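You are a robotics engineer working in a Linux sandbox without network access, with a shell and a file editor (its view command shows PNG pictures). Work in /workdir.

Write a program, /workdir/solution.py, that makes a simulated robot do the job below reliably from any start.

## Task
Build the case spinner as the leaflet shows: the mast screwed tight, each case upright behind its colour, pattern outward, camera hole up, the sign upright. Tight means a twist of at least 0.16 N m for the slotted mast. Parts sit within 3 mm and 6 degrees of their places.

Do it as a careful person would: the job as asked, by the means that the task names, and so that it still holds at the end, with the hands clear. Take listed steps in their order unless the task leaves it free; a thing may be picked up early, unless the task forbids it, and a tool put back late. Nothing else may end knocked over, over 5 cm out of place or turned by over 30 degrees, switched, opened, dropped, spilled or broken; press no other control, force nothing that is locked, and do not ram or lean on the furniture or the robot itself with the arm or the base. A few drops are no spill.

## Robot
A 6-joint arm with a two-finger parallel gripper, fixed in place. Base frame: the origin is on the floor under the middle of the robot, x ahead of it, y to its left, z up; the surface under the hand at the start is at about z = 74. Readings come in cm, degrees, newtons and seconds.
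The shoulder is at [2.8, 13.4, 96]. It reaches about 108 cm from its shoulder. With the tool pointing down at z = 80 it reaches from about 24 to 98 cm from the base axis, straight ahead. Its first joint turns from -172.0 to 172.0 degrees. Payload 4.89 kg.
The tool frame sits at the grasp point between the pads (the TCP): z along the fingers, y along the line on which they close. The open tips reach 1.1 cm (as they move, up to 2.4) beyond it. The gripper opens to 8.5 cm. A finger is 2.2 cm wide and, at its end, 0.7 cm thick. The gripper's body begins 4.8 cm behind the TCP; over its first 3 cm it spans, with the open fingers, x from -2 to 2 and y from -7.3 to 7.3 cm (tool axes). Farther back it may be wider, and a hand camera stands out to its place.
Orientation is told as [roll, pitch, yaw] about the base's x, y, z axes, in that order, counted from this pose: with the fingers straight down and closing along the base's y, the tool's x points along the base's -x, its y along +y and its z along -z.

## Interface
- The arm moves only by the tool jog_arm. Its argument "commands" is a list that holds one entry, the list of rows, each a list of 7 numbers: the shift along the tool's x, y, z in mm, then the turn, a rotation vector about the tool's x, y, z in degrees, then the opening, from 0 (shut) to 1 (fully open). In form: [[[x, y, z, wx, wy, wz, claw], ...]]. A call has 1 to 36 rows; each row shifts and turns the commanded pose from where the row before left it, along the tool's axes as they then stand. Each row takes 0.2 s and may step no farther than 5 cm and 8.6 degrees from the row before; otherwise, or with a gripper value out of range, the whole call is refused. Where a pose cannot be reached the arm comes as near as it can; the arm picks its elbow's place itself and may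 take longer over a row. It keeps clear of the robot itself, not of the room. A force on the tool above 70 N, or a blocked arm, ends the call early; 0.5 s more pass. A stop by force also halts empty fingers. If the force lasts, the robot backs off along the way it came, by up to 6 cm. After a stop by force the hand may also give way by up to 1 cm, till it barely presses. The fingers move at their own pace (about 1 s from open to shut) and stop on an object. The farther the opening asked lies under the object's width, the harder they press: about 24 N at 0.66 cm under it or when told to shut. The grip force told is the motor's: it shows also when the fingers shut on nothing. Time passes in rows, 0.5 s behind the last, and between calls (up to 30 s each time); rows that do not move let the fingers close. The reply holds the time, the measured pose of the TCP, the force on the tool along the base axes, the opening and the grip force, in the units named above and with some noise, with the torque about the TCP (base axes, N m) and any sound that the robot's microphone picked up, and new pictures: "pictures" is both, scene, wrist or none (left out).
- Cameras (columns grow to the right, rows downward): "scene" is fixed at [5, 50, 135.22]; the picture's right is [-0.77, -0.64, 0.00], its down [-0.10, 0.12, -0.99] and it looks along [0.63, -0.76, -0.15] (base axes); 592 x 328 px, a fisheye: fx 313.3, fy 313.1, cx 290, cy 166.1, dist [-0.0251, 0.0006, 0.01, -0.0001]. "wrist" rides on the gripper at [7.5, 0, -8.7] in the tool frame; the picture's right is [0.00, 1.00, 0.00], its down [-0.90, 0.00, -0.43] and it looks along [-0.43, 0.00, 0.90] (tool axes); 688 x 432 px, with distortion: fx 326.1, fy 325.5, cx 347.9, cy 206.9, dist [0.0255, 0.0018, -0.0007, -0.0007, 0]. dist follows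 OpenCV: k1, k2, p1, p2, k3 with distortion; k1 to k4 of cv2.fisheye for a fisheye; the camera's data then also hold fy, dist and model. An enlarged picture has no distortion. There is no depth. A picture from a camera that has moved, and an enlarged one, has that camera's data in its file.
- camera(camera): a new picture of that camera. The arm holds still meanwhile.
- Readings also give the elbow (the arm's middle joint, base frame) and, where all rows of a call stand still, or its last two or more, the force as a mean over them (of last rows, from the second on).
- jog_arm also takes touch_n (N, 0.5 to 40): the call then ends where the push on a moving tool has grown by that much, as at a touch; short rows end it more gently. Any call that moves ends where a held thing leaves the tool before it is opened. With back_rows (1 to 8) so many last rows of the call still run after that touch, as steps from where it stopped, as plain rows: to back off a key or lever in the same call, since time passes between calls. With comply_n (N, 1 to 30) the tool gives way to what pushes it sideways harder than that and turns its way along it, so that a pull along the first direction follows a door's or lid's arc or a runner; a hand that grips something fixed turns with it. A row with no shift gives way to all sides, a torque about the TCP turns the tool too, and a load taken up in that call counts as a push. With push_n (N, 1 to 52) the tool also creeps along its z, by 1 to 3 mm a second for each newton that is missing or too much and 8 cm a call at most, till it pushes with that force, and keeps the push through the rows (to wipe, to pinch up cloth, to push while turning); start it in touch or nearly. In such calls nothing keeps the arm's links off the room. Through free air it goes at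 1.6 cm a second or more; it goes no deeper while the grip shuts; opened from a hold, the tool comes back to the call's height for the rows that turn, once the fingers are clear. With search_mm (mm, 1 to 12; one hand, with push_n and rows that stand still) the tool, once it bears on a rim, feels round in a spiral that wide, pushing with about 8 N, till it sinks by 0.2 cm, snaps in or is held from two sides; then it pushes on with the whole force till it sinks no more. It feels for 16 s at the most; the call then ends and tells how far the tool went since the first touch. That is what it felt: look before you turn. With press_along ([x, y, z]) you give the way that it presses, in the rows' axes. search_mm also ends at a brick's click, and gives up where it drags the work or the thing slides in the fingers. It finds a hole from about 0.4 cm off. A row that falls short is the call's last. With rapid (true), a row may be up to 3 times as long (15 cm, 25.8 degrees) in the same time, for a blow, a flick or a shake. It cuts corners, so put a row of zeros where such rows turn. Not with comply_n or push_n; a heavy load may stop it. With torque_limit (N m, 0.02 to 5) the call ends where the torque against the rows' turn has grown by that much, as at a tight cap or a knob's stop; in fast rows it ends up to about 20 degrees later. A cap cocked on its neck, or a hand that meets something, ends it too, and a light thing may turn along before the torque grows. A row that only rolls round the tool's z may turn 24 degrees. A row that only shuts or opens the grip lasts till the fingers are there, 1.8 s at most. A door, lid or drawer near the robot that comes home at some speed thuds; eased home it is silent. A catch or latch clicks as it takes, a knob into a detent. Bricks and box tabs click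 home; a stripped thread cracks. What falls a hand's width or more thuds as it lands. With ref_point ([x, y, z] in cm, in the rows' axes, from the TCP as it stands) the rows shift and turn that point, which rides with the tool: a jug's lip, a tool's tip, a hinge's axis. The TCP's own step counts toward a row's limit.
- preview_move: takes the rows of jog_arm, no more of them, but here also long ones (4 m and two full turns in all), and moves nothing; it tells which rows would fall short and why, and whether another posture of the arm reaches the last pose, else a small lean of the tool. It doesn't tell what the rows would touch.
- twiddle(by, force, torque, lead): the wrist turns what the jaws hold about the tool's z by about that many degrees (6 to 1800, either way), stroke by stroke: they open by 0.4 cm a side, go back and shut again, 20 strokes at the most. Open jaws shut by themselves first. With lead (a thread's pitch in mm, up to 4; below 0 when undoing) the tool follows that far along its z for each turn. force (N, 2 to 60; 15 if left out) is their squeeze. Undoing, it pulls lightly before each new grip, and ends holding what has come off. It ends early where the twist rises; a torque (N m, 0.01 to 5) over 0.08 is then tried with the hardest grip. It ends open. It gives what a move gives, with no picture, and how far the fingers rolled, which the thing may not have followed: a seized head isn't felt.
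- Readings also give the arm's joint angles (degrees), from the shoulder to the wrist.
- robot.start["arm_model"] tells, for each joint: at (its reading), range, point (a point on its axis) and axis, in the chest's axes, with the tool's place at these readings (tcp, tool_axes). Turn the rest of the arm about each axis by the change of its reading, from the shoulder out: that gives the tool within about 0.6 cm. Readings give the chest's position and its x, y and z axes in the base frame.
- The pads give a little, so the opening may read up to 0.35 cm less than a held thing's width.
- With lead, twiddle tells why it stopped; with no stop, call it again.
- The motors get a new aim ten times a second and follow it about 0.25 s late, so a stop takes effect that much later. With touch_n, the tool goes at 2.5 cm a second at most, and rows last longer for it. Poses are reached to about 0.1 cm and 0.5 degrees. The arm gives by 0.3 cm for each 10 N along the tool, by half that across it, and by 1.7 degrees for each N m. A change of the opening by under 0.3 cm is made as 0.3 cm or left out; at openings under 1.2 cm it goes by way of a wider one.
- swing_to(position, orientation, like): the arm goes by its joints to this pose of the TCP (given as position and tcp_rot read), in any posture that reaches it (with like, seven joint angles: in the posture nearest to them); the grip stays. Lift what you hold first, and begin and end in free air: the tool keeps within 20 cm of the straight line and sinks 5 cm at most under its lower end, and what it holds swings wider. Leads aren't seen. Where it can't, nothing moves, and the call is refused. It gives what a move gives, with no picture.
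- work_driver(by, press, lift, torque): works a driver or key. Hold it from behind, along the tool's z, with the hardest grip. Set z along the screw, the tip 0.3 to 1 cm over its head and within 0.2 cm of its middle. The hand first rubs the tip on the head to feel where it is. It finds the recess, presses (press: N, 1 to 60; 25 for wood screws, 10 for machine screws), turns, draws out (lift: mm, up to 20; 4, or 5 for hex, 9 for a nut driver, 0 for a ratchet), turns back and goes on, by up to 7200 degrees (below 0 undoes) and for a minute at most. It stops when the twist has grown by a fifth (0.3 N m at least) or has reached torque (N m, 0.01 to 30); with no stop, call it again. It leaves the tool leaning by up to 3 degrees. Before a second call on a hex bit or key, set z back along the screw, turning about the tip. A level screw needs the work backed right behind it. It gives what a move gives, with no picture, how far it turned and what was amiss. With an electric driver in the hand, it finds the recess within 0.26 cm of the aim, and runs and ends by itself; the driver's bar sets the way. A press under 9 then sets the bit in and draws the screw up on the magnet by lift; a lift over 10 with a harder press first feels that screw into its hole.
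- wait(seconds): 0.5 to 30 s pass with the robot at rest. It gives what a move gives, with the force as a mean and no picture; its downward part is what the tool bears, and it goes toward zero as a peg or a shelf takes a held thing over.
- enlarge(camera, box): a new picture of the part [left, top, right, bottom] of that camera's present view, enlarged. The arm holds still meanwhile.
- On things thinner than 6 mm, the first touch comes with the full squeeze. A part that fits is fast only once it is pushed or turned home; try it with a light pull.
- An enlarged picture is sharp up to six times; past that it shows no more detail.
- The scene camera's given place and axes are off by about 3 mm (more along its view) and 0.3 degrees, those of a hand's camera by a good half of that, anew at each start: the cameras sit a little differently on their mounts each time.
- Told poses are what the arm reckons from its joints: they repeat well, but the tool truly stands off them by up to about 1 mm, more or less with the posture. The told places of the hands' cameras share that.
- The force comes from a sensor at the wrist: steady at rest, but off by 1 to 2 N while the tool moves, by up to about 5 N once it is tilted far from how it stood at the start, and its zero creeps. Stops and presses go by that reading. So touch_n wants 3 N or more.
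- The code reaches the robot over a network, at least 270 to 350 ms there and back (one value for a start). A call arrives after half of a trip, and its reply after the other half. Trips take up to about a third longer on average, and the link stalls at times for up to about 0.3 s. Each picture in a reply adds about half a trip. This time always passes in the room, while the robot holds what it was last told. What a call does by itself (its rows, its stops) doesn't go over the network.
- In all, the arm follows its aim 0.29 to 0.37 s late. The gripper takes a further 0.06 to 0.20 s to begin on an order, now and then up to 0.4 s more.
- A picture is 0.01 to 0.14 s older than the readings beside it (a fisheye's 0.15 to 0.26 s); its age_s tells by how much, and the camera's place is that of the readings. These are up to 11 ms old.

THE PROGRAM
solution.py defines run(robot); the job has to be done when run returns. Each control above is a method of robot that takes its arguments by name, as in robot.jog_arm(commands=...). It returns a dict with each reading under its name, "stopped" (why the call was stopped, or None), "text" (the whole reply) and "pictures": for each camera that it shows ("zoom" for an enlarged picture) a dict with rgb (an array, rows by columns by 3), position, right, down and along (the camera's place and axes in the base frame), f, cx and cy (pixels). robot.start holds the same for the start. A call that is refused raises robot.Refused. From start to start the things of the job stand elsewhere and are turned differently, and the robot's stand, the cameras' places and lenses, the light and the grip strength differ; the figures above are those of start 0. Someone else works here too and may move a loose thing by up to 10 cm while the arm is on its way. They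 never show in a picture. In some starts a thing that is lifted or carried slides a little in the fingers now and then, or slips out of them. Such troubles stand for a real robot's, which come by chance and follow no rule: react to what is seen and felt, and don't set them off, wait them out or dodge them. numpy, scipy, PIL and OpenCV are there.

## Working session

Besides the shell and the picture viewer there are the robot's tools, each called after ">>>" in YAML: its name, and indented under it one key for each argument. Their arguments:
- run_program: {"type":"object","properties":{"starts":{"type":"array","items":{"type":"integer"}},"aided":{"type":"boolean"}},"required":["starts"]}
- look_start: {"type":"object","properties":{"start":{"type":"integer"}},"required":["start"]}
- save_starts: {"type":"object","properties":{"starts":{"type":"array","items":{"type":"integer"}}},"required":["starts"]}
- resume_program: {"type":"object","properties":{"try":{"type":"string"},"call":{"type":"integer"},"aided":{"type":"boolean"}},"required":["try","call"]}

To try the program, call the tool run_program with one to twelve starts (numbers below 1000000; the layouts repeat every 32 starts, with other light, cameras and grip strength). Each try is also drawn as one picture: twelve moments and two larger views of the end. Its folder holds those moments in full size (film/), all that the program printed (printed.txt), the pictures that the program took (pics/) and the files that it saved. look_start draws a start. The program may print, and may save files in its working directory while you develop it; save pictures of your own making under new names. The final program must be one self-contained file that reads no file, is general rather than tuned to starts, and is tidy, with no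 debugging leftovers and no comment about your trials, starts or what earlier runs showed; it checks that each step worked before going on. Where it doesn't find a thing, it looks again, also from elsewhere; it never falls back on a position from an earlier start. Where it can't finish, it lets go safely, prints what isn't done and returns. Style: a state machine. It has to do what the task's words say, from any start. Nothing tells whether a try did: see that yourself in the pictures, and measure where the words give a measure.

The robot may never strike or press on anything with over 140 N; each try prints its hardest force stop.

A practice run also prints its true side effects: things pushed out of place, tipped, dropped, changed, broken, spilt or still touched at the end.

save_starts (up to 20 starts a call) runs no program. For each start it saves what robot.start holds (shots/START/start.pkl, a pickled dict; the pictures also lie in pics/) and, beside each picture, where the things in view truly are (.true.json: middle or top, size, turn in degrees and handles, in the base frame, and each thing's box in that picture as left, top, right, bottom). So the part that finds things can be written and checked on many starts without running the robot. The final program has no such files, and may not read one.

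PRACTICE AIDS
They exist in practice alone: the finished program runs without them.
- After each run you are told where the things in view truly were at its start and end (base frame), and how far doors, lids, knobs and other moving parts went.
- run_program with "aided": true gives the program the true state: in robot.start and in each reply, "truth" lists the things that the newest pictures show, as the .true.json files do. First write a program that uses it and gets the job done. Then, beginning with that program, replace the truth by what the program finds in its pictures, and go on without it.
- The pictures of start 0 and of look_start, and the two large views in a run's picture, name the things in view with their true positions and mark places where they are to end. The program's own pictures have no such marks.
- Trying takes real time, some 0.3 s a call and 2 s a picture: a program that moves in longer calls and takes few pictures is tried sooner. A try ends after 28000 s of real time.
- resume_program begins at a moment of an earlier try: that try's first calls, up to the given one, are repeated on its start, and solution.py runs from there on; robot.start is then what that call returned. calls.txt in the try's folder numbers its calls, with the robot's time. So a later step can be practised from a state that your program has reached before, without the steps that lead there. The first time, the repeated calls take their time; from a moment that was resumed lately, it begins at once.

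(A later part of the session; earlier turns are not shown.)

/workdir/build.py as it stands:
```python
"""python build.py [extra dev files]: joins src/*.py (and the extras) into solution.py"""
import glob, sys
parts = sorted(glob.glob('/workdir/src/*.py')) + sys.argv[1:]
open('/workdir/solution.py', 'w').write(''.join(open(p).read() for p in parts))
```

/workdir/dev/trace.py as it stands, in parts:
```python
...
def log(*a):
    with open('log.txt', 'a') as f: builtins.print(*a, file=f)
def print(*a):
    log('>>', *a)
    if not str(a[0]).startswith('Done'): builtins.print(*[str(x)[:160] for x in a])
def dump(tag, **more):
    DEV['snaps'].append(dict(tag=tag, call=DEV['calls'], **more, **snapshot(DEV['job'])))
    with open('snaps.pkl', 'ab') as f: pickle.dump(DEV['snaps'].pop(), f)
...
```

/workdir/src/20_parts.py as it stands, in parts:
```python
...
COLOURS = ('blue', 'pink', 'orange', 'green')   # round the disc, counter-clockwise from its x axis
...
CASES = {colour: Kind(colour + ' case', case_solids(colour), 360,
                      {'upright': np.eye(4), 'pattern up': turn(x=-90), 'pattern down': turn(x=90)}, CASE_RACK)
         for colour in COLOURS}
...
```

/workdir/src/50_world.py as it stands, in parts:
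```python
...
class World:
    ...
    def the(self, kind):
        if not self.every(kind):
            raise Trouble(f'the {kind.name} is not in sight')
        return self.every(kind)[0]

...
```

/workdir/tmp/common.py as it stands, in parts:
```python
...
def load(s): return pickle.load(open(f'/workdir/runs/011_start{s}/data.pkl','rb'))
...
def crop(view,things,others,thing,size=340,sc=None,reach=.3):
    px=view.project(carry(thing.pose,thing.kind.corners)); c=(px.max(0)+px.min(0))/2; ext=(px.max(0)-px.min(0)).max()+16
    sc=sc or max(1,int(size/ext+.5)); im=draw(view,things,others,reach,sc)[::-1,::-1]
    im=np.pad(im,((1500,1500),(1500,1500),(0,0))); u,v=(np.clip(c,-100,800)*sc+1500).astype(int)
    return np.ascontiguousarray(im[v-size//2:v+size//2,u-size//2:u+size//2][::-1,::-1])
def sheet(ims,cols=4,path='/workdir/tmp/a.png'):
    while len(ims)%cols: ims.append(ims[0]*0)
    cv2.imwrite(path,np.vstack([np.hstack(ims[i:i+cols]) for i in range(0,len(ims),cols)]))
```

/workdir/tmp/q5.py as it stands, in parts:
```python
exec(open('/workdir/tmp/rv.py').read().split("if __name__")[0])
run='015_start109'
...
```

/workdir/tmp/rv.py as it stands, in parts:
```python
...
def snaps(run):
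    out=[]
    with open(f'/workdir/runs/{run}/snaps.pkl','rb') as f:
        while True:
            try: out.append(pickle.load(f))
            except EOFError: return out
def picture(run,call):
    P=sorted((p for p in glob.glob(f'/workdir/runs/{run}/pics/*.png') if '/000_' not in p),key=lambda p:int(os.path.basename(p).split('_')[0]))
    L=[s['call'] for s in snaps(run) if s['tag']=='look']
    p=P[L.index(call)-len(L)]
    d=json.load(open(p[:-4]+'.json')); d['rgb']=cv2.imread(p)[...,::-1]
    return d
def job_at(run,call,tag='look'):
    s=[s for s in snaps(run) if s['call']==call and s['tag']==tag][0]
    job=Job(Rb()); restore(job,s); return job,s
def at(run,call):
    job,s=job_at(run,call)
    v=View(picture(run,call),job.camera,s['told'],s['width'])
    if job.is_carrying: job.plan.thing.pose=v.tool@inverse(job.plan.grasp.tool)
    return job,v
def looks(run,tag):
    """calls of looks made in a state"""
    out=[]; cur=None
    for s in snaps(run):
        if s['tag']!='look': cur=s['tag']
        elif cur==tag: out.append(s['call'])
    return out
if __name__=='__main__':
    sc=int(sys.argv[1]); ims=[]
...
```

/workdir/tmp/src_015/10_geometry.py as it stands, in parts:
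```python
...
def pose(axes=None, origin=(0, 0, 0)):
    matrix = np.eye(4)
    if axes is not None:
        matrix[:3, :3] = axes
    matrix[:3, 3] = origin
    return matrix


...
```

```bash
cd /workdir; python tmp/st.py 017 | cut -c1-520 | uniq; grep -h "^  slot" runs/017*/log.txt | awk '{printf "%s/%s ", $2,$4}'
```

```text
== 017_start130
disc c0.4 @53 h3.43 h3.45 h-0.00 s=.92 [-.03 .06 -.02] [.2 -.2 -.9]
DETOUR mast c1.6 @103 h0.00
DETOUR mast c3.4 @123 h-0.17
DETOUR holder c2.6 @243 h0.01
orange case c0.8 @340 g353:true[.02 -.31 -.05]91 h0.03 s=.87 [-.07 .02 .07] [-.3 . .2]
blue case c1.0 @367 {376: thud} !!CARRY: the blue case slipped out of the fingers !!CHOOSE: there is no way to put the blue case in its holder
END t=1202 cpu=72 setbacks=10
== 017_start131
DETOUR mast c1.7 @101 h-0.11
DETOUR mast c2.1 @121 h-0.17
END t=1039 cpu=61 setbacks=0
== 017_start137
DETOUR collar c3.2 @53 h-0.06
orange case c2.0 @321 g332:true[.03 -.43 .05]92 g334:true[-.01 -.4 .04]90 h0.19 s=.73 [-.12 .03 .07] [.1 -.2 -.]
blue case c2.8 @348 g358: SLID .62 d=[.25 . .43] r=[. 12. -.] true[2.67 -.16 .3]92 g360: SLID .79 d=[.2 . .22] r=[. 8. .] true[.6 -.22 .18]93 g362:true[-.73 -.2 .37]92 g364:true[-.76 -.25 .27]92 h1.70 g367:true[-.77 -.16 .37]91 h1.70 g369:true[-.74 -.15 .38]91 g371:true[-.74 -.17 .36]91 g373:true[-.85 -.18 .34]91 h1.72 g376:true[-.84 -.13 .39]90 h1.76 g378:true[-.8 -.22 .35]91 g380:true[-.84 -.2 .32]91 h1.75 g383:true[-.92 -.21 .38]91 h1.79 g385:true[-.9 -.27 .42]91 g387:true[-.81 -.24 .41]91 h1.61 g390:true[-.95 -
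blue case c1.2 !!REACH: the blue case is not where it was !!CHOOSE: there is no way to put the blue case in its holder
END t=1479 cpu=113 setbacks=10
== 017_start149
DETOUR mast c1.9 @101 !!TAKE: the mast is not between the fingers
DETOUR mast c3.3 @123 g133: SLID .89 d=[. .01 .12] r=[-.1 1.1 .] true[-.05 -.11 -.09]0 h0.06
holder orange c1.5 @196 g206:true[.01 -.09 -.36]1 h0.36 s=.16 [-.1 .32 .17] [2.6 .3 -1.3] s=.15 [.01 .52 -.33] [2.8 1. -.9] s=.38 [-.28 .83 -1.29] [4.4 3.2 4.3] s=.30 [. .76 -.96] [.9 -.5 3.9] s=.45 [-.1 .45 -1.73] [-16.9 2.3 5.5] s=.27 [.3 .29 -2.89] [-12.7 -3.8 1.6] !!CHECK: the holder behind orange is not as it should be s=.17 [-.09 .32 .2] [2. .3 -1.5] s=.16 [-.02 .46 -.15] [2. 2.2 -1.5] s=.37 [-.28 .85 -1.31] [4.4 3.3 4.3] s=.29 [-.04 .66 -.65] [.6 1.5 5.] s=.45 [-.09 .45 -1.75] [-16.7 2.4 5.5] s=.28 [.32 .3 -
holder blue c1.9 @248 g259: SLID .90 d=[.03 .02 -.13] r=[-.3 -.9 -.1] true[-.02 .02 -.01]0 h0.11 s=.83 [-.01 -.04 -.45] [-.6 -. -.1]
holder orange c3.4 W @273 g287: SLID .70 d=[.01 .05 -2.1] r=[-.3 3.7 -.7] true[-.11 -.41 -.38]6 !!LOWER: the holder cannot be put in as it is held h-0.09
holder orange c3.8 W @308 !!LOWER: the spinner is not where it was h-0.03
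holder orange c3.8 W @338 h-0.00
holder orange c3.7 W @370 h-0.09
holder orange c3.7 W @400 h-0.01
holder orange c3.6 W @432 h0.03
holder orange c3.6 W @464 h0.02
holder orange c3.5 W @496 h0.04
END t=1337 cpu=72 setbacks=10
== 017_start154
DETOUR mast c2.0 @53 h-0.05
DETOUR mast c3.7 @121 h0.07
green case c0.5 @265 g275: SLID .64 d=[. . -.2] r=[. 5. -.] true[.04 .01 .04]91 g277:true[-.55 .05 .]91 h1.82 g280:true[-.67 .19 -.1]91 h1.80 g282:true[-.7 .23 -.03]91 h1.72 g285:true[-.74 .13 -.07]90 h1.72 g287:true[-.77 .23 -.09]90 h1.69 g290:true[-.82 .2 -.18]91 h1.69 g292:true[-.84 .19 -.14]91 g294:true[-.78 .16 -.12]91 h1.80 g297:true[-.82 .2 -.21]91 h1.77 g299:true[-.84 .23 -.12]91 g301:true[-.85 .1 -.17]90 h1.44 g304:true[-.87 .21 -.22]90 h1.46 g306:true[-.86 .21 -.16]90 g308: SLID .68 d=[-.02 . -.25] r=[. 7
green case c0.6 @398 g409: SLID .69 d=[-.06 . -.34] r=[. 9.5 .] true[-.04 .09 .02]91 g411:true[-1.22 .11 .19]91 g413:true[-1.2 .1 .14]91 h1.55 g416:true[-1.28 .12 .13]91 h1.55 g418:true[-1.37 .18 .13]91 g420:true[-1.3 .18 .16]90 h1.42 g423:true[-1.43 .19 .07]90 h1.43 g425:true[-1.53 .14 .05]90 g427:true[-1.41 .2 .01]91 h1.35 g430:true[-1.5 .16 .02]91 h1.36 g432:true[-1.52 .21 .]91 g434:true[-1.5 .19 .03]90 h1.38 g437:true[-1.61 .18 .]90 h1.41 g439:true[-1.67 .24 -.]91 g441:true[-1.57 .2 -.03]91 h1.10 g444:true[-1.7
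pink case c0.6 @501 g512:true[-.11 -.33 .05]91 h0.12 s=.85 [-. -.05 .05] [-.1 .1 .4]
END t=1520 cpu=92 setbacks=3
== 017_start155
 !!SURVEY: the disc is not in sight
DETOUR holder c2.9 @242 h0.02
DETOUR holder c2.0 @262 h0.08
DETOUR holder c3.6 @307 h0.08
DETOUR holder c2.0 @327 h0.03
holder green c2.3 W @347 {354: thud} !!CARRY: the holder slipped out of the fingers
DETOUR holder c2.4 @372 g380: SLID .81 d=[.24 .01 .94] r=[.3 16.8 -.1] true[-.07 . .16]90 g382:true[-1.23 .09 -.6]90 h-0.05
holder green c3.5 W !!REACH: the holder is not where it was
DETOUR holder c2.4 @408 h-0.00
green case c0.8 @510 h0.08 s=.84 [.04 .24 .08] [1. -.1 -.2] s=.86 [.07 .18 .03] [.7 -.1 -.] s=.86 [.06 .19 .03] [.8 -.1 -.] s=.86 [.07 .12 -.96] [.7 -.1 -.] s=.50 [.1 .09 -1.94] [1. -.2 .5] s=.34 [.04 -.17 -.58] [. .3 .4] !!CHECK: the green case in its holder is not as it should be
blue case c0.9 @575 {584: thud} !!CARRY: the blue case slipped out of the fingers !!CHOOSE: there is no way to put the blue case in its holder
END t=1528 cpu=77 setbacks=10
== 017_start156
DETOUR mast c2.0 @53 g63: SLID .71 d=[.11 .04 .28] r=[-.2 -3.7 -1.] true[-.16 .07 -.35]94 g65: SLID .67 d=[.24 . -.17] r=[-. -6.9 -.] true[-.1 -.11 -.67]94 g67: SLID .60 d=[.15 .01 .1] r=[-.2 -5. -.3] true[-.03 -.07 -.59]94 h0.50
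collar c3.2 @101 h-0.04 s=.88 [.02 .01 -.05] [1. 1.1 -.] gone?121] mast s=0.17
DETOUR mast c2.0 @131 h0.07
DETOUR holder c2.4 @257 h-0.02
blue case c1.8 @387 g398:true[.23 -.41 -.08]92 g400:true[.16 -.41 -.12]90 h0.05 s=.80 [-.09 .21 .11] [.9 .1 -.8] s=.80 [.1 .06 .06] [.3 -.5 -.5]
sign c0.4 @420 h1.49 h1.52 h0.11 s=.77 [-.1 -.01 .09] [-.1 .3 -.7]
END t=1169 cpu=65 setbacks=0
== 017_start157
ring c3.0 @28 h4.36 h4.39 h0.01 s=.78 [-.03 -.05 -.02] [-.2 -.5 -.]
collar c3.1 @78 h0.85 h0.83 h-0.06 s=.86 [-.04 -.01 -.06] [-.3 -.2 -.]
DETOUR mast c2.4 @104 h-0.09
DETOUR holder c2.4 @224 h0.06
DETOUR holder c2.0 @245 g255: SLID .85 d=[-.04 -.01 .13] r=[-1.7 . -1.5] true[.14 .03 -.14]1 h0.05
sign c0.3 @404 h1.43 h1.41 h1.39 h1.42 h-0.01 h-0.02 s=.80 [-.06 .04 .06] [.2 -.1 -.1]
END t=1128 cpu=58 setbacks=0
30.7/-149.0 -24.9/155.0 -89.8/-90.0 -41.7/-42.0 -68.4/-68.0 -82.2/-82.0 -50.5/-50.0 36.6/37.0 
```

```bash
cd /workdir && cat > tmp/q6.py <<'E'
exec(open('/workdir/tmp/rv.py').read().split("if __name__")[0])
ims=[]
for run,calls in [('017_start154',[271,275,405,409]),('017_start137',[354,358,360,364]),('017_start157',None)]:
    L=[s['call'] for s in snaps(run) if s['tag']=='look']
    if calls is None:
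        T=looks(run,'take'); Lo=looks(run,'lower'); calls=[T[-3],[c for c in Lo if c>T[-3]][0],T[-1],[c for c in Lo if c>T[-1]][0]]
    for c in calls:
        c=min(L,key=lambda x:abs(x-c)-.1*(x>c)); p=picture(run,c)['rgb'][::-1,::-1,::-1]
        im=cv2.resize(np.ascontiguousarray(p[:330,340-55:340+55]),None,fx=2.2,fy=2.2,interpolation=cv2.INTER_CUBIC); im=cv2.convertScaleAbs(im,alpha=1.4); cv2.putText(im,f'{run[-3:]}:{c}',(5,20),0,0.6,(0,255,255),2); ims.append(im)
sheet(ims,6)
E
OMP_NUM_THREADS=1 python tmp/q6.py
```

```text
(no output)
```

View /workdir/tmp/a.png

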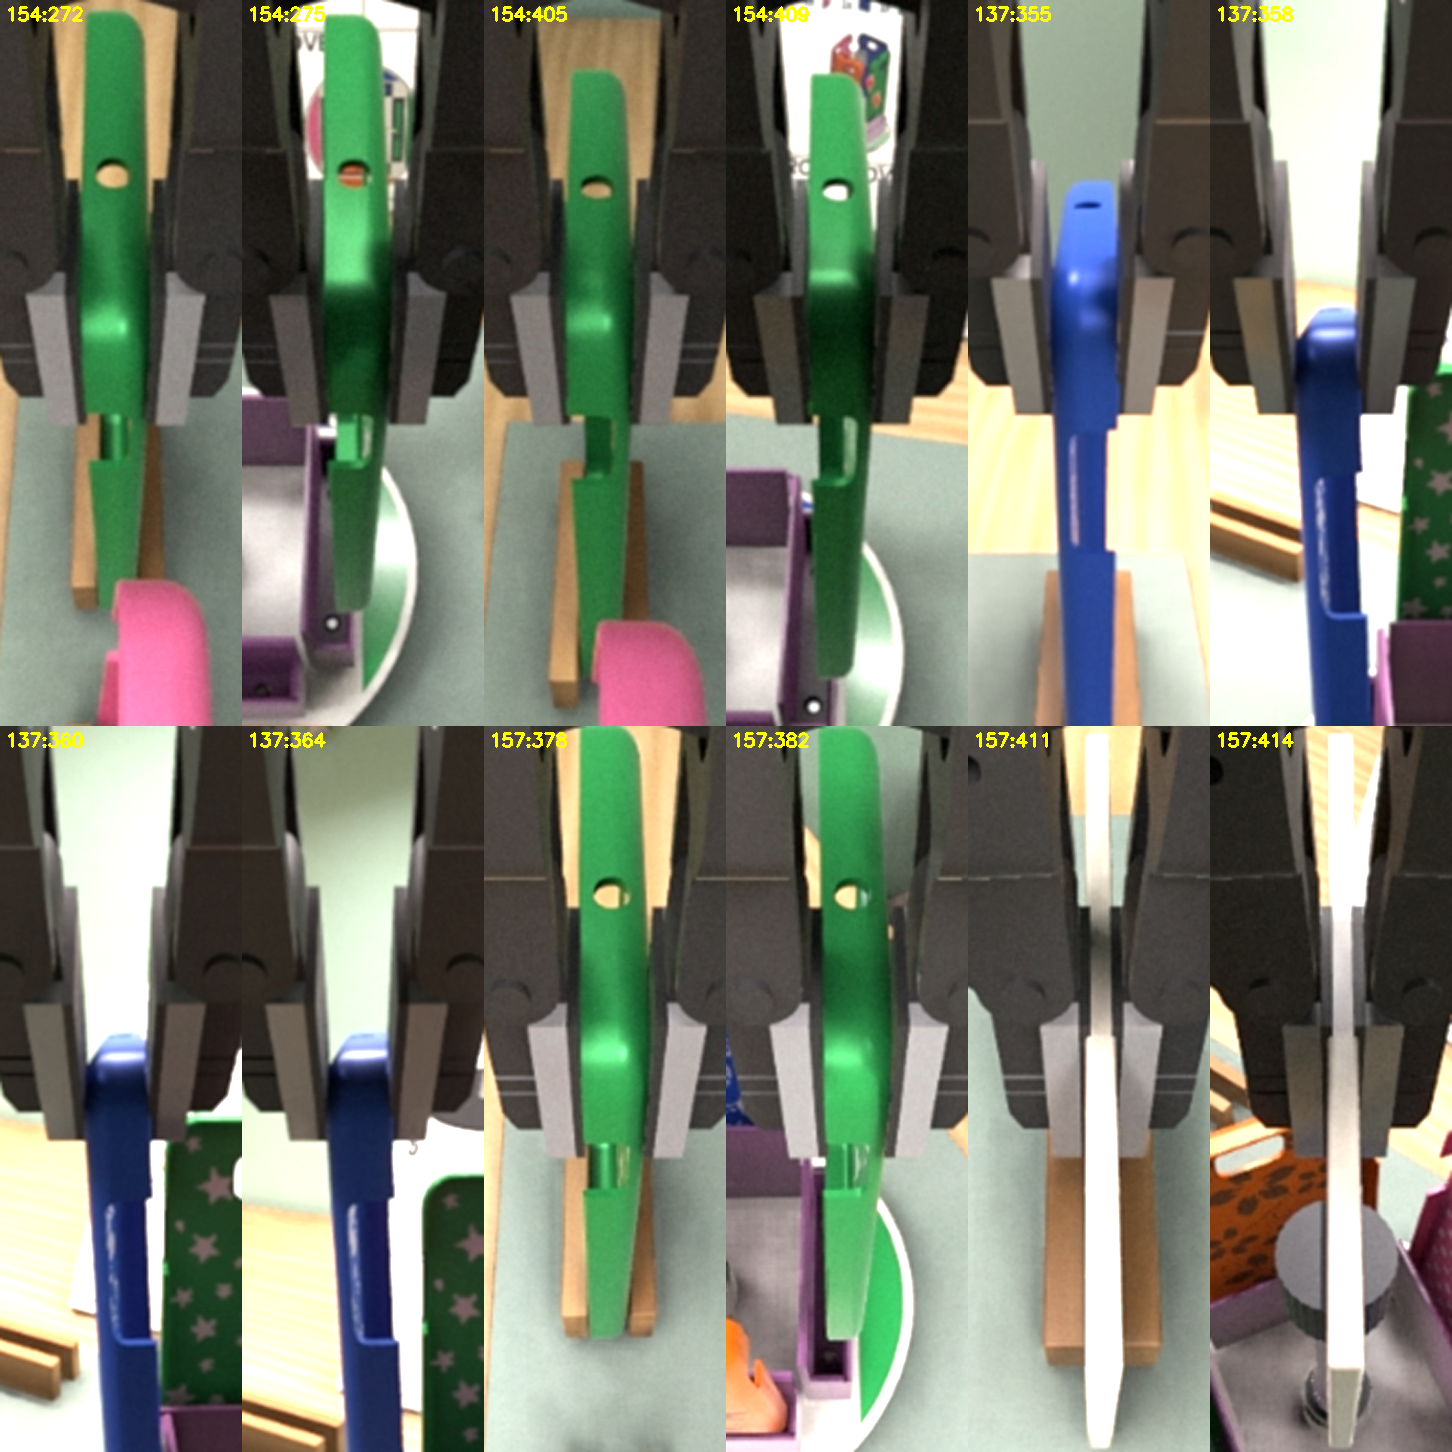

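```bash
cd /workdir && awk '/Trouble in state LOWER: the spinner/{f=1} f' runs/017_start137/log.txt | grep -v "^  fit\|jog_arm" | cut -c1-190 | awk 'NR<=12 || (NR>40 && NR<=75)'; echo; sed -n '/plan the holder behind orange cost=1.5/,/^CHECK/p' runs/017_start149/log.txt | cut -c1-210
```

```text
>> Trouble in state LOWER: the spinner is not where it was
RECOVER call=396 t=1054 cpu=76
CARRY call=397 t=1057 cpu=76
LOWER call=399 t=1071 cpu=77
  grip[400] w=1.17 firm 0.19 d=[ 0.01 -0.03  0.  ] r=[ 1.   0.  -0.5] | slid 0.81 d=[0.04 0.   0.03] r=[ 0. -0. -0.] | true [-0.93 -0.72  0.38] tilt 94
  grip[402] w=1.17 firm 0.17 d=[ 0.01 -0.04 -0.  ] r=[ 0.7  0.  -0.4] | slid 0.74 d=[-0.31 -0.   -0.26] r=[0.  8.5 0. ] | true [-0.92 -0.64  0.34] tilt 93
  height 2.16 off=[ 0.32 -0.03]
  grip[405] w=1.17 firm 0.17 d=[ 0.01 -0.04  0.  ] r=[ 0.9  0.  -0.5] | slid 0.74 d=[-0.27 -0.   -0.22] r=[0.  8.5 0. ] | true [-0.9  -0.68  0.33] tilt 93
  height 2.21 off=[0.33 0.  ]
  grip[407] w=1.17 firm 0.17 d=[ 0.   -0.04  0.  ] r=[ 1.   0.  -0.5] | slid 0.73 d=[-0.08  0.   -0.06] r=[0.  4.5 0. ] | true [-0.87 -0.66  0.36] tilt 93
  height 2.21 off=[0.22 0.02]
  grip[410] w=1.17 firm 0.21 d=[-0.   -0.04  0.  ] r=[ 1.2  0.  -0.6] | slid 0.73 d=[-0.27  0.   -0.22] r=[-0.   8.5  0. ] | true [-0.94 -0.65  0.32] tilt 93
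CARRY call=446 t=1144 cpu=84
LOWER call=447 t=1145 cpu=84
  grip[448] w=1.17 firm 0.20 d=[ 0.   -0.06  0.  ] r=[ 1.3  0.  -0.6] | slid 0.81 d=[-0.11  0.   -0.1 ] r=[0. 5. 0.] | true [-0.92 -0.78  0.38] tilt 95
  grip[450] w=1.17 firm 0.18 d=[ 0.02 -0.06  0.  ] r=[ 0.9  0.  -0.4] | slid 0.76 d=[-0.31  0.   -0.26] r=[0. 9. 0.] | true [-0.92 -0.83  0.29] tilt 94
  height 2.12 off=[ 0.41 -0.02]
  grip[453] w=1.17 firm 0.13 d=[ 0.02 -0.04  0.  ] r=[ 0.7  0.  -0.4] | slid 0.74 d=[-0.31  0.   -0.26] r=[0. 9. 0.] | true [-0.92 -0.79  0.29] tilt 94
  height 2.18 off=[ 0.38 -0.02]
  grip[455] w=1.17 firm 0.15 d=[ 0.01 -0.05  0.  ] r=[ 1.   0.  -0.5] | slid 0.77 d=[-0.11  0.   -0.1 ] r=[0. 5. 0.] | true [-0.91 -0.81  0.28] tilt 94
  height 2.14 off=[ 0.18 -0.04]
  grip[458] w=1.17 firm 0.21 d=[-0.01 -0.07  0.  ] r=[ 1.3  0.  -0.6] | slid 0.74 d=[-0.31  0.   -0.26] r=[0.  8.5 0. ] | true [-0.81 -0.8   0.32] tilt 94
  height 2.19 off=[ 0.19 -0.07]
  grip[460] w=1.17 firm 0.15 d=[ 0.02 -0.05  0.  ] r=[ 1.1  0.  -0.6] | slid 0.77 d=[-0.11 -0.   -0.1 ] r=[0. 5. 0.] | true [-0.86 -0.77  0.32] tilt 94
  grip[462] w=1.17 firm 0.20 d=[ 0.02 -0.07  0.  ] r=[ 0.8  0.  -0.4] | slid 0.76 d=[-0.31  0.   -0.26] r=[0.  8.5 0. ] | true [-0.88 -0.78  0.31] tilt 94
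  height 2.15 off=[ 0.5  -0.12]
  grip[465] w=1.17 firm 0.14 d=[ 0.02 -0.06  0.  ] r=[ 0.9  0.  -0.5] | slid 0.77 d=[-0.31  0.   -0.26] r=[0. 9. 0.] | true [-0.84 -0.81  0.36] tilt 94
  height 2.19 off=[ 0.5  -0.11]
  grip[467] w=1.17 firm 0.18 d=[ 0.   -0.07  0.  ] r=[ 1.1  0.  -0.6] | slid 0.78 d=[-0.11  0.   -0.1 ] r=[ 0.  5. -0.] | true [-0.93 -0.82  0.33] tilt 94
  grip[469] w=1.17 firm 0.17 d=[ 0.01 -0.07  0.  ] r=[ 0.9  0.  -0.5] | slid 0.78 d=[-0.11  0.   -0.1 ] r=[-0.  5.  0.] | true [-0.96 -0.79  0.34] tilt 94
  height 2.17 off=[0.39 0.34]
  grip[472] w=1.17 firm 0.12 d=[ 0.02 -0.03  0.  ] r=[ 0.6  0.  -0.3] | slid 0.75 d=[-0.31  0.   -0.26] r=[0. 9. 0.] | true [-0.81 -0.8   0.34] tilt 94
  height 2.20 off=[0.39 0.35]
  grip[474] w=1.17 firm 0.12 d=[ 0.01 -0.04  0.  ] r=[ 0.7  0.  -0.4] | slid 0.77 d=[-0.11 -0.   -0.1 ] r=[-0.  5.  0.] | true [-0.89 -0.8   0.3 ] tilt 94
  grip[476] w=1.17 firm 0.12 d=[ 0.02 -0.04  0.  ] r=[ 0.8  0.  -0.4] | slid 0.74 d=[-0.31 -0.   -0.26] r=[-0.  9.  0.] | true [-0.89 -0.79  0.31] tilt 94
  height 2.16 off=[ 0.38 -0.49]
  grip[479] w=1.17 firm 0.11 d=[ 0.02 -0.02  0.  ] r=[ 0.1  0.  -0.1] | slid 0.76 d=[-0.27  0.   -0.22] r=[0. 8. 0.] | true [-0.84 -0.86  0.35] tilt 94
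  height 2.17 off=[ 0.38 -0.51]
  grip[481] w=1.17 firm 0.13 d=[ 0.01 -0.02  0.  ] r=[ 0.4  0.  -0.2] | slid 0.75 d=[-0.31  0.   -0.26] r=[0. 9. 0.] | true [-0.85 -0.89  0.37] tilt 95
  grip[483] w=1.17 firm 0.19 d=[-0.01 -0.09  0.  ] r=[ 1.   0.  -0.5] | slid 0.80 d=[-0.11  0.   -0.1 ] r=[0. 5. 0.] | true [-0.85 -0.85  0.34] tilt 95
  grip[485] w=1.17 firm 0.17 d=[ 0.01 -0.04  0.  ] r=[ 1.2  0.  -0.6] | slid 0.75 d=[-0.11  0.   -0.1 ] r=[0. 5. 0.] | true [-0.83 -0.81  0.36] tilt 95
  height 2.15 off=[ 0.12 -0.04]
  grip[488] w=1.17 firm 0.21 d=[-0.01 -0.1   0.  ] r=[ 1.1  0.  -0.5] | slid 0.75 d=[-0.31  0.   -0.26] r=[0.  8.5 0. ] | true [-0.85 -0.8   0.34] tilt 95
  height 2.16 off=[ 0.12 -0.03]
  grip[490] w=1.17 firm 0.14 d=[ 0.01 -0.03  0.  ] r=[ 0.6  0.  -0.3] | slid 0.75 d=[-0.31  0.   -0.26] r=[0. 9. 0.] | true [-0.84 -0.82  0.32] tilt 95
  grip[492] w=1.17 firm 0.18 d=[ 0.01 -0.06  0.  ] r=[ 0.7  0.  -0.3] | slid 0.77 d=[-0.31  0.   -0.26] r=[-0.  9.  0.] | true [-0.87 -0.83  0.36] tilt 95
  height 2.15 off=[ 0.62 -0.01]

  plan the holder behind orange cost=1.5 from [ 49.61 -15.5   77.77] upright att=[-13.61  -6.3  -65.16] to att=[-15.03   0.   -89.71] tcp=[-3.95  0.    3.4 ] w=1.89 open=3.9
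REACH call=192 t=565 cpu=43
  fit[196] holder SEATED s=0.74 n=140 d=[-0.03 -0.03  0.21] r=[-0.9 -0.4 -0.1] err [ 0.1   0.15 -0.01] dyaw 0.2 tilt 1.4/0
  at pick: err [ 0.12  0.09 -0.21] dyaw 0.2 tilt 2.0/0
TAKE call=196 t=575 cpu=44
    [199] jog_arm t=585 p=[47.88, -12.06, 77.88] F=[0.2, -0.6, 1.3] w=3.87  
  fit[200] holder AT_HAND s=0.55 n=128 d=[ 0.14  0.08 -0.  ] r=[-0.  0.  1.] err [ 0.25 -0.   -0.21] dyaw 1.3 tilt 1.9/0
  width 1.89
CARRY call=202 t=590 cpu=44
LOWER call=203 t=598 cpu=44
  grip[204] w=1.89 firm 0.78 d=[-0.05  0.02 -0.01] r=[-0.1 -0.  -0.1] | slid 0.81 d=[ 0.19  0.01 -0.28] r=[ 0.1 -2.2  0.1] | true [ 0.03 -0.08 -0.29] tilt 1
  fit[204] disc ON_THE_POST s=0.82 n=350 d=[ 0.06  0.08 -0.  ] r=[-0.   0.  -0.1] err [ 0.14  0.1  -0.  ] dyaw 0.2 tilt 0.1/0
  grip[206] w=1.89 firm 0.77 d=[-0.04  0.01 -0.01] r=[-0.1 -0.  -0. ] | slid 0.79 d=[ 0.06  0.01 -0.24] r=[ 0.   0.4 -0.1] | true [ 0.01 -0.09 -0.36] tilt 1
  fit[206] disc ON_THE_POST s=0.88 n=330 d=[-0.    0.01 -0.01] r=[-0.  0. -0.] err [ 0.14  0.1  -0.  ] dyaw 0.2 tilt 0.1/0
    [208] jog_arm t=606 p=[58.76, 20.68, 81.04] F=[0.6, -0.4, 1.9] w=1.89 stopped in row 16: TOUCH 
  height 0.36 off=[0.02 0.03]
RELEASE call=208 t=606 cpu=44
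CHECK call=211 t=612 cpu=44
```

View /workdir/runs/017_start149/film.png

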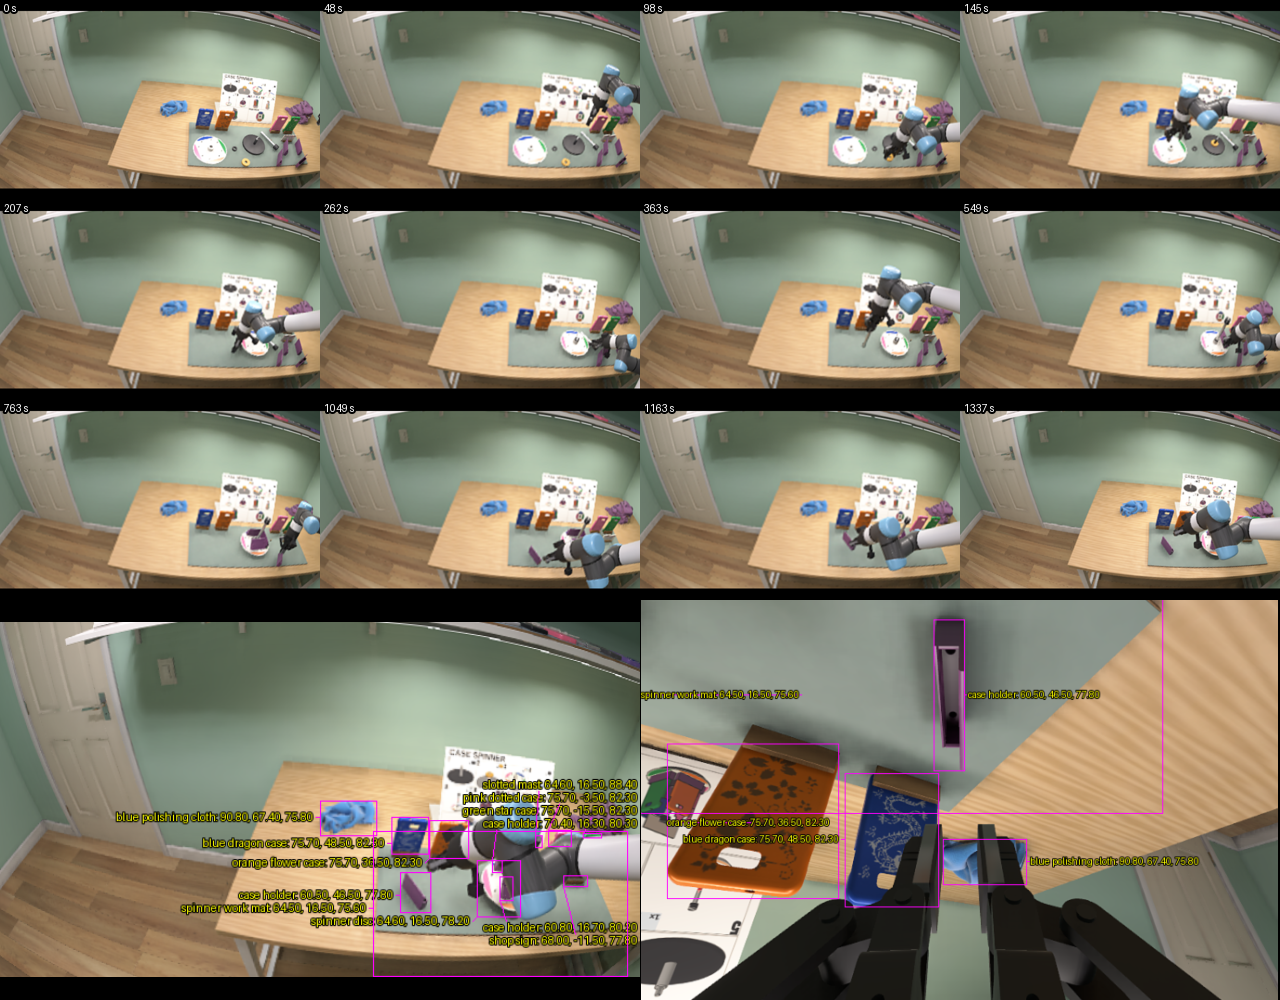

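```bash
cd /workdir && for r in 017_start130:367 017_start155:575; do d=${r%:*}; c=${r#*:}; echo == $d; grep -A14 "^TAKE call=$c" runs/$d/log.txt | cut -c1-230; grep -B3 "^TAKE call=$c" runs/$d/log.txt | head -1 | cut -c1-200; grep "plan the blue case" runs/$d/log.txt | head -1 | cut -c1-220;  awk -v c=$c 'NR>=c+4 && NR<=c+11' runs/$d/calls.txt | cut -c1-150; done; grep -h "slipped" runs/01[2-7]*/log.txt | sort | uniq -c; grep -c "^CARRY" runs/01[2-7]*/log.txt | awk -F: '{s+=$2} END{print s, NR}'; grep -l slipped runs/01[2-7]*/log.txt; grep -l "SLID" runs/017*/log.txt
```

```text
== 017_start130
TAKE call=367 t=957 cpu=52
    [370] jog_arm t=967 p=[85.38, 35.05, 89.4] F=[-0.9, 0.7, 0.7] w=3.13  
  fit[371] blue case AT_HAND s=0.87 n=205 d=[ 0.04 -0.   -0.01] r=[-0.  -0.  -0.1] err [ 0.17 -0.02 -0.08] dyaw -0.3 tilt 3.2/93
  width 1.16
CARRY call=375 t=974 cpu=52
    [376] jog_arm t=978 p=[67.02, 13.91, 105.98] F=[-0.4, 0.9, -0.7] w=0.0 stopped in row 14: the held thing left the tool ['heard: thud']
>> Trouble in state CARRY: the blue case slipped out of the fingers
RECOVER call=376 t=978 cpu=53
CHOOSE call=377 t=980 cpu=53
SEARCH call=377 t=980 cpu=53
  missing [] cam [ 0.02 -0.01 -0.42] [-0.16 -0.11  0.33]
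CHOOSE call=384 t=997 cpu=54
REVIEW call=384 t=997 cpu=54
  fit[390] disc ON_THE_POST s=0.87 n=570 d=[-0.02  0.04  0.01] r=[-0.  -0.   0.3] err [ 0.16 -0.03  0.02] dyaw 0.1 tilt 0.1/0
CHOOSE call=390 t=1009 cpu=55
REACH call=363 t=950 cpu=52
  plan the blue case in its holder cost=1.0 from [85.92 38.49 82.24] upright att=[ 9.96 -1.73 89.83] to att=[ 9.95 -0.15 88.82] tcp=[ 3.39  0.   14.6 ] w=1.14 open=3.1
371 967.0 s camera
372 969.0 s jog_arm
373 970.7 s jog_arm
374 971.0 s camera
375 973.9 s jog_arm
376 977.7 s jog_arm
377 979.5 s jog_arm
378 986.1 s jog_arm
== 017_start155
TAKE call=575 t=1417 cpu=68
    [578] jog_arm t=1428 p=[75.32, 45.17, 89.22] F=[-0.6, 0.7, 0.6] w=3.08  
  fit[579] blue case AT_HAND s=0.87 n=173 d=[-0.01 -0.   -0.01] r=[-0. -0.  0.] err [ 0.13 -0.05 -0.08] dyaw -0.2 tilt 3.1/93
  width 1.16
CARRY call=583 t=1435 cpu=69
    [584] jog_arm t=1444 p=[60.54, 33.35, 107.86] F=[-0.4, 0.7, 0.3] w=0.0 stopped in row 31: the held thing left the tool ['heard: thud']
>> Trouble in state CARRY: the blue case slipped out of the fingers
RECOVER call=584 t=1444 cpu=71
CHOOSE call=585 t=1446 cpu=71
SEARCH call=585 t=1446 cpu=71
  missing [] cam [0.17 0.05 0.27] [-0.02  0.13  0.04]
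CHOOSE call=592 t=1465 cpu=73
REVIEW call=592 t=1465 cpu=73
  fit[598] disc ON_THE_POST s=0.82 n=636 d=[0.02 0.01 0.  ] r=[ 0.  0. -0.] err [ 0.01 -0.09  0.01] dyaw -0.0 tilt 0.1/0
CHOOSE call=598 t=1478 cpu=73
REACH call=571 t=1410 cpu=68
  plan the blue case in its holder cost=0.9 from [75.88 48.42 82.23] upright att=[-0.04 -2.16 89.41] to att=[ -0.02   0.09 149.  ] tcp=[ 3.25  0.   14.61] w=1.14 open=3.1
579 1427.8 s camera
580 1429.8 s jog_arm
581 1431.6 s jog_arm
582 1431.9 s camera
583 1434.9 s jog_arm
584 1444.5 s jog_arm
585 1446.3 s jog_arm
586 1454.0 s jog_arm
      2 >> Trouble in state CARRY: the blue case slipped out of the fingers
      4 >> Trouble in state CARRY: the holder slipped out of the fingers
      1 >> Trouble in state TAKE: the blue case slipped out of the fingers
      1 >> Trouble in state TAKE: the holder slipped out of the fingers
      1 >> Trouble in state TAKE: the ring slipped out of the fingers
392 36
runs/013_start7/log.txt
runs/014_start68/log.txt
runs/014_start72/log.txt
runs/015_start112/log.txt
runs/017_start130/log.txt
runs/017_start155/log.txt
runs/017_start137/log.txt
runs/017_start149/log.txt
runs/017_start154/log.txt
runs/017_start155/log.txt
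runs/017_start156/log.txt
runs/017_start157/log.txt
```

```bash
cd /workdir && python - <<'E'
import json,glob
seen={}
for f in sorted(glob.glob('/workdir/shots/*/pics/*.true.json')):
    d=json.load(open(f)); d=d if isinstance(d,list) else d.get('things',d)
    for t in d:
        if 'case' in t['name'] and 'holder' not in t['name'] and t['centre'][2]<100 or 'sign' in t['name']: seen.setdefault((t['name'],tuple(t['size'])),t)
for k,t in seen.items(): print({a:b for a,b in t.items() if a!='box'})
E
cat > tmp/q7.py <<'E'
exec(open('/workdir/tmp/rv.py').read().split("if __name__")[0])
ims=[]
for run in ('017_start130','017_start155'):
    S=[c for c in looks(run,'search') if c>370 and (run[-1]=='0' or c>585)][:3]
    job,_=job_at(run,[s['call'] for s in snaps(run) if s['tag']=='review' and s['call']>S[-1]][0],'review'); case=job.world.the(CASES['blue']); print(case.rest,case.middle,case.pose[:3,:3].round(2).tolist())
    for c in S:
        _,v=at(run,c); ims.append(crop(v,[case] if c==S[0] else [],[],case,440))
sheet(ims,3)
E
OMP_NUM_THREADS=1 python tmp/q7.py
```

```text
{'name': 'orange flower case', 'centre': [80.8, 36.5, 82.3], 'size': [8.6, 14.9, 1.2], 'yaw': -90.0, 'tilt': 92, 'foot_top_z': [74.8, 89.7]}
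{'name': 'green star case', 'centre': [80.8, -15.5, 82.3], 'size': [8.6, 14.9, 1.2], 'yaw': -90.0, 'tilt': 92, 'foot_top_z': [74.8, 89.7]}
{'name': 'blue dragon case', 'centre': [80.8, 48.5, 82.3], 'size': [8.6, 14.9, 1.2], 'yaw': -90.0, 'tilt': 92, 'foot_top_z': [74.8, 89.7]}
{'name': 'pink dotted case', 'centre': [80.8, -3.5, 82.3], 'size': [8.6, 14.9, 1.2], 'yaw': -90.0, 'tilt': 92, 'foot_top_z': [74.8, 89.7]}
{'name': 'shop sign', 'centre': [73.0, -11.5, 77.8], 'size': [11.0, 0.4, 6.0], 'yaw': -90.0, 'tilt': 0, 'foot_top_z': [74.8, 80.8]}
pattern down [62.55 26.22 75.37] [[-0.87, 0.0, -0.5], [-0.5, 0.0, 0.87], [0.0, 1.0, 0.0]]
pattern down [60.06 43.53 75.36] [[-0.96, 0.0, 0.27], [0.27, 0.0, 0.96], [0.0, 1.0, -0.0]]
```

View /workdir/tmp/a.png

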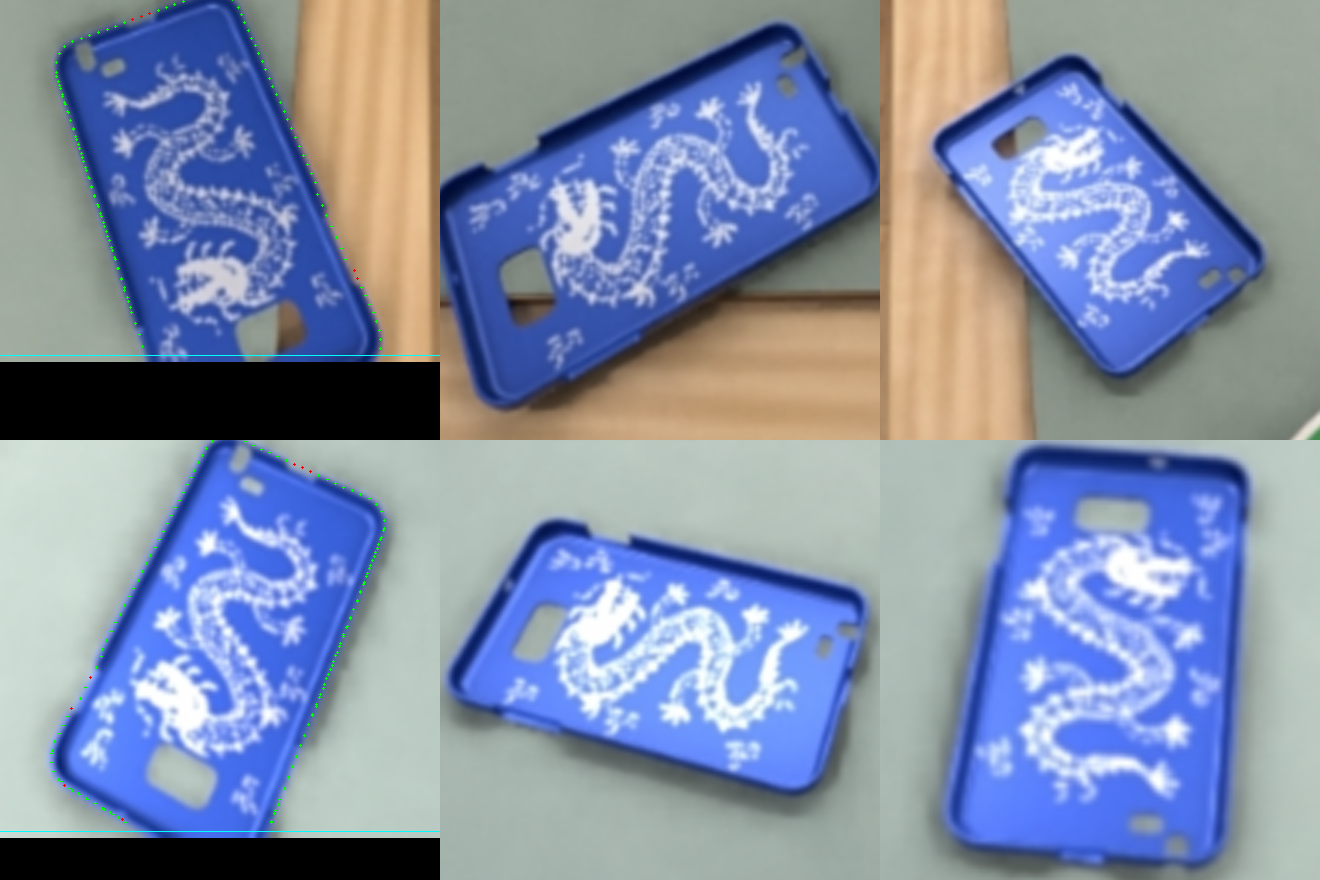

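```bash
cd /workdir && cat devbuild.sh; ls dev tmp/*.py | tr '\n' ' '; grep -l RESUME tmp/*.py dev/*.py; cat dev/resume.py 2>/dev/null; tail -5 runs/016_start112/printed.txt | cut -c1-300; cat tmp/p1.py
```

```text
#!/bin/sh
cd /workdir && python build.py dev/truth.py dev/snap.py dev/trace.py "$@"
tmp/col.py tmp/common.py tmp/e.py tmp/ed.py tmp/g.py tmp/g1.py tmp/g2.py tmp/g3.py tmp/k.py tmp/marks.py tmp/meas.py tmp/mont.py tmp/p1.py tmp/q.py tmp/q1.py tmp/q2.py tmp/q3.py tmp/q4.py tmp/q5.py tmp/q6.py tmp/q7.py tmp/rv.py tmp/sheet.py tmp/sheet2.py tmp/st.py tmp/sub.py tmp/t1.py tmp/t2.py tmp/t3.py tmp/t4.py tmp/t5.py tmp/t6.py tmp/t7.py tmp/t8.py tmp/t9.py tmp/tab.py tmp/tab2.py tmp/top.py tmp/z.py tmp/z2.py  dev: base.py collect.py e1.py snap.py trace.py truth.py dev/trace.py
3 [90.25, 39.68, 92.35] 1.15 41.1 [-1.2, 0.4, -2.8] None ([90.6, 42.8, 83.7], 93) []
4 [90.26, 39.71, 93.03] 1.15 40.8 [-1.2, 0.5, -3.0] None ([90.6, 42.8, 84.4], 93) []
5 [90.35, 39.69, 93.8] 1.13 40.4 [2.3, 0.6, -1.2] None ([91.4, 42.7, 85.1], 97) []
6 [90.33, 39.71, 94.49] 1.13 41.0 [2.2, 0.4, -1.5] None ([91.3, 42.8, 85.8], 97) []
7 [90.36, 39.71, 95.23] 1.13 40.5 [2.4, 0.5, -1.4] None ([91.4, 42.8, 86.6], 97) []
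exec(open('/workdir/tmp/common.py').read())
import json
class R:
    class Refused(Exception): pass
def layout(n,flip):
    st=pickle.load(open(f'/workdir/shots/{n}/start.pkl','rb'))
    T={}
    for c in ('wrist','scene'):
        for t in json.load(open(f'/workdir/shots/{n}/pics/000_{c}.true.json'))['things']: T[(t['name'],tuple(t['centre']))]=t
    r=R(); r.start=st; job=Job(r); W=job.world
    for t in T.values():
        th=truth_thing(t)
        if th is None and t['name']=='case holder':
            Rm=turn(z=t['yaw'])@turn(x=t['tilt']*(1 if flip else -1)); th=Thing(HOLDER,shift(*t['centre'])@Rm@shift(*-HOLDER.centre))
        if th is None and t['name']=='slotted mast':
            Rm=turn(z=t.get('yaw',0)+180*flip)@turn(y=87.8); th=Thing(MAST,shift(*t['centre'])@Rm@shift(*-MAST.centre))
        if th: W.add(th)
    OFF={'pink':-20,'green':-32,'orange':20,'blue':32}
    c=[c for c in OFF if W.every(CASES[c])][0]; f=(W.the(CASES[c]).middle[:2]-(11.3,OFF[c])).round(1)
    if not W.every(FOOT): W.add(Thing(FOOT,shift(*f,74.8)))
    for c in OFF:
        if not W.every(CASES[c]): W.add(truth_thing(dict(name=c+' x case',centre=[f[0]+11.3,f[1]+OFF[c],82.3],yaw=-90,tilt=92)))
    if not W.every(MAT): W.add(Thing(MAT,shift(*W.the(FOOT).middle[:2],74)))
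    W.add(Thing(MAST_PEG,W.the(FOOT).pose@shift(3.5,-14)))
    return job
if __name__=='__main__':
  for a in sys.argv[1:]:
    n=int(a.rstrip('f')); job=layout(n,a.endswith('f')); W=job.world; P=job.planner; t0=time.process_time(); out=[]
    if W.missing(): out.append('missing '+','.join(k.name for k in W.missing()))
    W.missing=lambda:[]
    job.steps[0].part=W.the(FOOT); aim=job.arm.aim; prev=8.5
    for i in range(25):
        try: s=job.choose()
        except Trouble as e:
            out.append('!!'+str(e))
            due=next(d for st in job.stages for d in [[x for x in st if x.part is None]] if d)
            for x in due:
                if not W.loose(x.kind): W.add(Thing(x.kind,np.eye(4)))
                th=W.loose(x.kind)[0]; th.pose=x.seats()[0]; th.base=x.base.part; x.part=th
            continue
        if s is State.SEARCH: W.add(Thing(COLLAR,W.the(FOOT).pose@shift(-5,13))); continue
        if s is not State.REACH: break
        p=job.plan; g=p.grasp; th=p.thing; tag=''
        hover=th.pose@g.tool@shift(z=-APPROACH)
        try:
            if len(P.route(aim,hover,min(g.opening,prev)))!=3: tag+='r'
            if len(P.route(shift(z=LIFT)@th.pose@g.tool,shift(z=p.rise+SAG)@p.goal@shift(y=-1.3*bool(job.step and job.step.base.kind is HOLDER))@g.tool,g.width,th,g))!=3: tag+='c'
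        except Trouble: tag+='!!route'
        lean=angle_between((p.goal@g.tool)[:3,2],-UP)
        out.append(f"{'' if job.step else '~'}{th.kind.name[:2]}{p.cost:.1f}{'/%d'%round(lean) if lean>3 else ''}{tag}")
        prev=g.opening; th.pose=p.goal; aim=shift(z=RETREAT)@p.goal@g.tool
        if job.step: th.base=job.step.base.part; job.step.part=th
    print(a,f'{time.process_time()-t0:.0f}s',' '.join(out),flush=True)
```

```bash
cd /workdir && cat > tmp/s0.py <<'E'
exec(open('/workdir/tmp/rv.py').read().split("if __name__")[0])
import re
out=[]
for d in sorted(glob.glob('/workdir/runs/01[3-7]_*')):
    run=d.split('/')[-1]
    if not os.path.exists(d+'/snaps.pkl'): continue
    T={int(m[1]):(np.array(m[2].split(),float),int(m[3])) for m in re.finditer(r'grip\[(\d+)\].*true \[(.*?)\] tilt (\d+)',open(d+'/log.txt').read())}
    S=snaps(run); cur=None; n=0
    for s in S:
        if s['tag']!='look': cur=s['tag']; n=0 if cur=='take' else n; continue
        if cur=='lower' and s['plan'] and s['carrying'] and s['call'] in T:
            k=s['things'][s['plan'][0]][0]; n+=1
            if k in COLOURS+('sign',) and n<=2: out.append((run,s['call'],k,n,T[s['call']][0]))
pickle.dump(out,open('tmp/strips.pkl','wb'))
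print(len(out),collections.Counter((o[2],o[3]) for o in out))
print([(o[0][4:],o[1],o[2],o[3],o[4].tolist()) for o in out if abs(o[4][0])>.35 or abs(o[4][2])>.3])
E
OMP_NUM_THREADS=1 python tmp/s0.py
```

```text
141 Counter({('green', 1): 20, ('orange', 1): 19, ('pink', 1): 17, ('pink', 2): 15, ('blue', 1): 14, ('orange', 2): 14, ('green', 2): 14, ('sign', 1): 11, ('sign', 2): 9, ('blue', 2): 8})
[('start65', 306, 'orange', 2, [0.62, -0.01, 0.19]), ('start65', 398, 'sign', 2, [-0.9, 0.0, 0.24]), ('start71', 356, 'blue', 1, [0.04, 0.43, -0.47]), ('start71', 358, 'blue', 2, [0.04, 0.4, -0.46]), ('start76', 318, 'sign', 2, [-0.86, 0.14, -0.08]), ('start109', 309, 'orange', 1, [0.23, -0.49, -1.39]), ('start109', 311, 'orange', 2, [0.25, -0.43, -1.33]), ('start137', 358, 'blue', 1, [2.67, -0.16, 0.3]), ('start137', 360, 'blue', 2, [0.6, -0.22, 0.18]), ('start154', 277, 'green', 2, [-0.55, 0.05, 0.0]), ('start154', 411, 'green', 2, [-1.22, 0.11, 0.19])]
```

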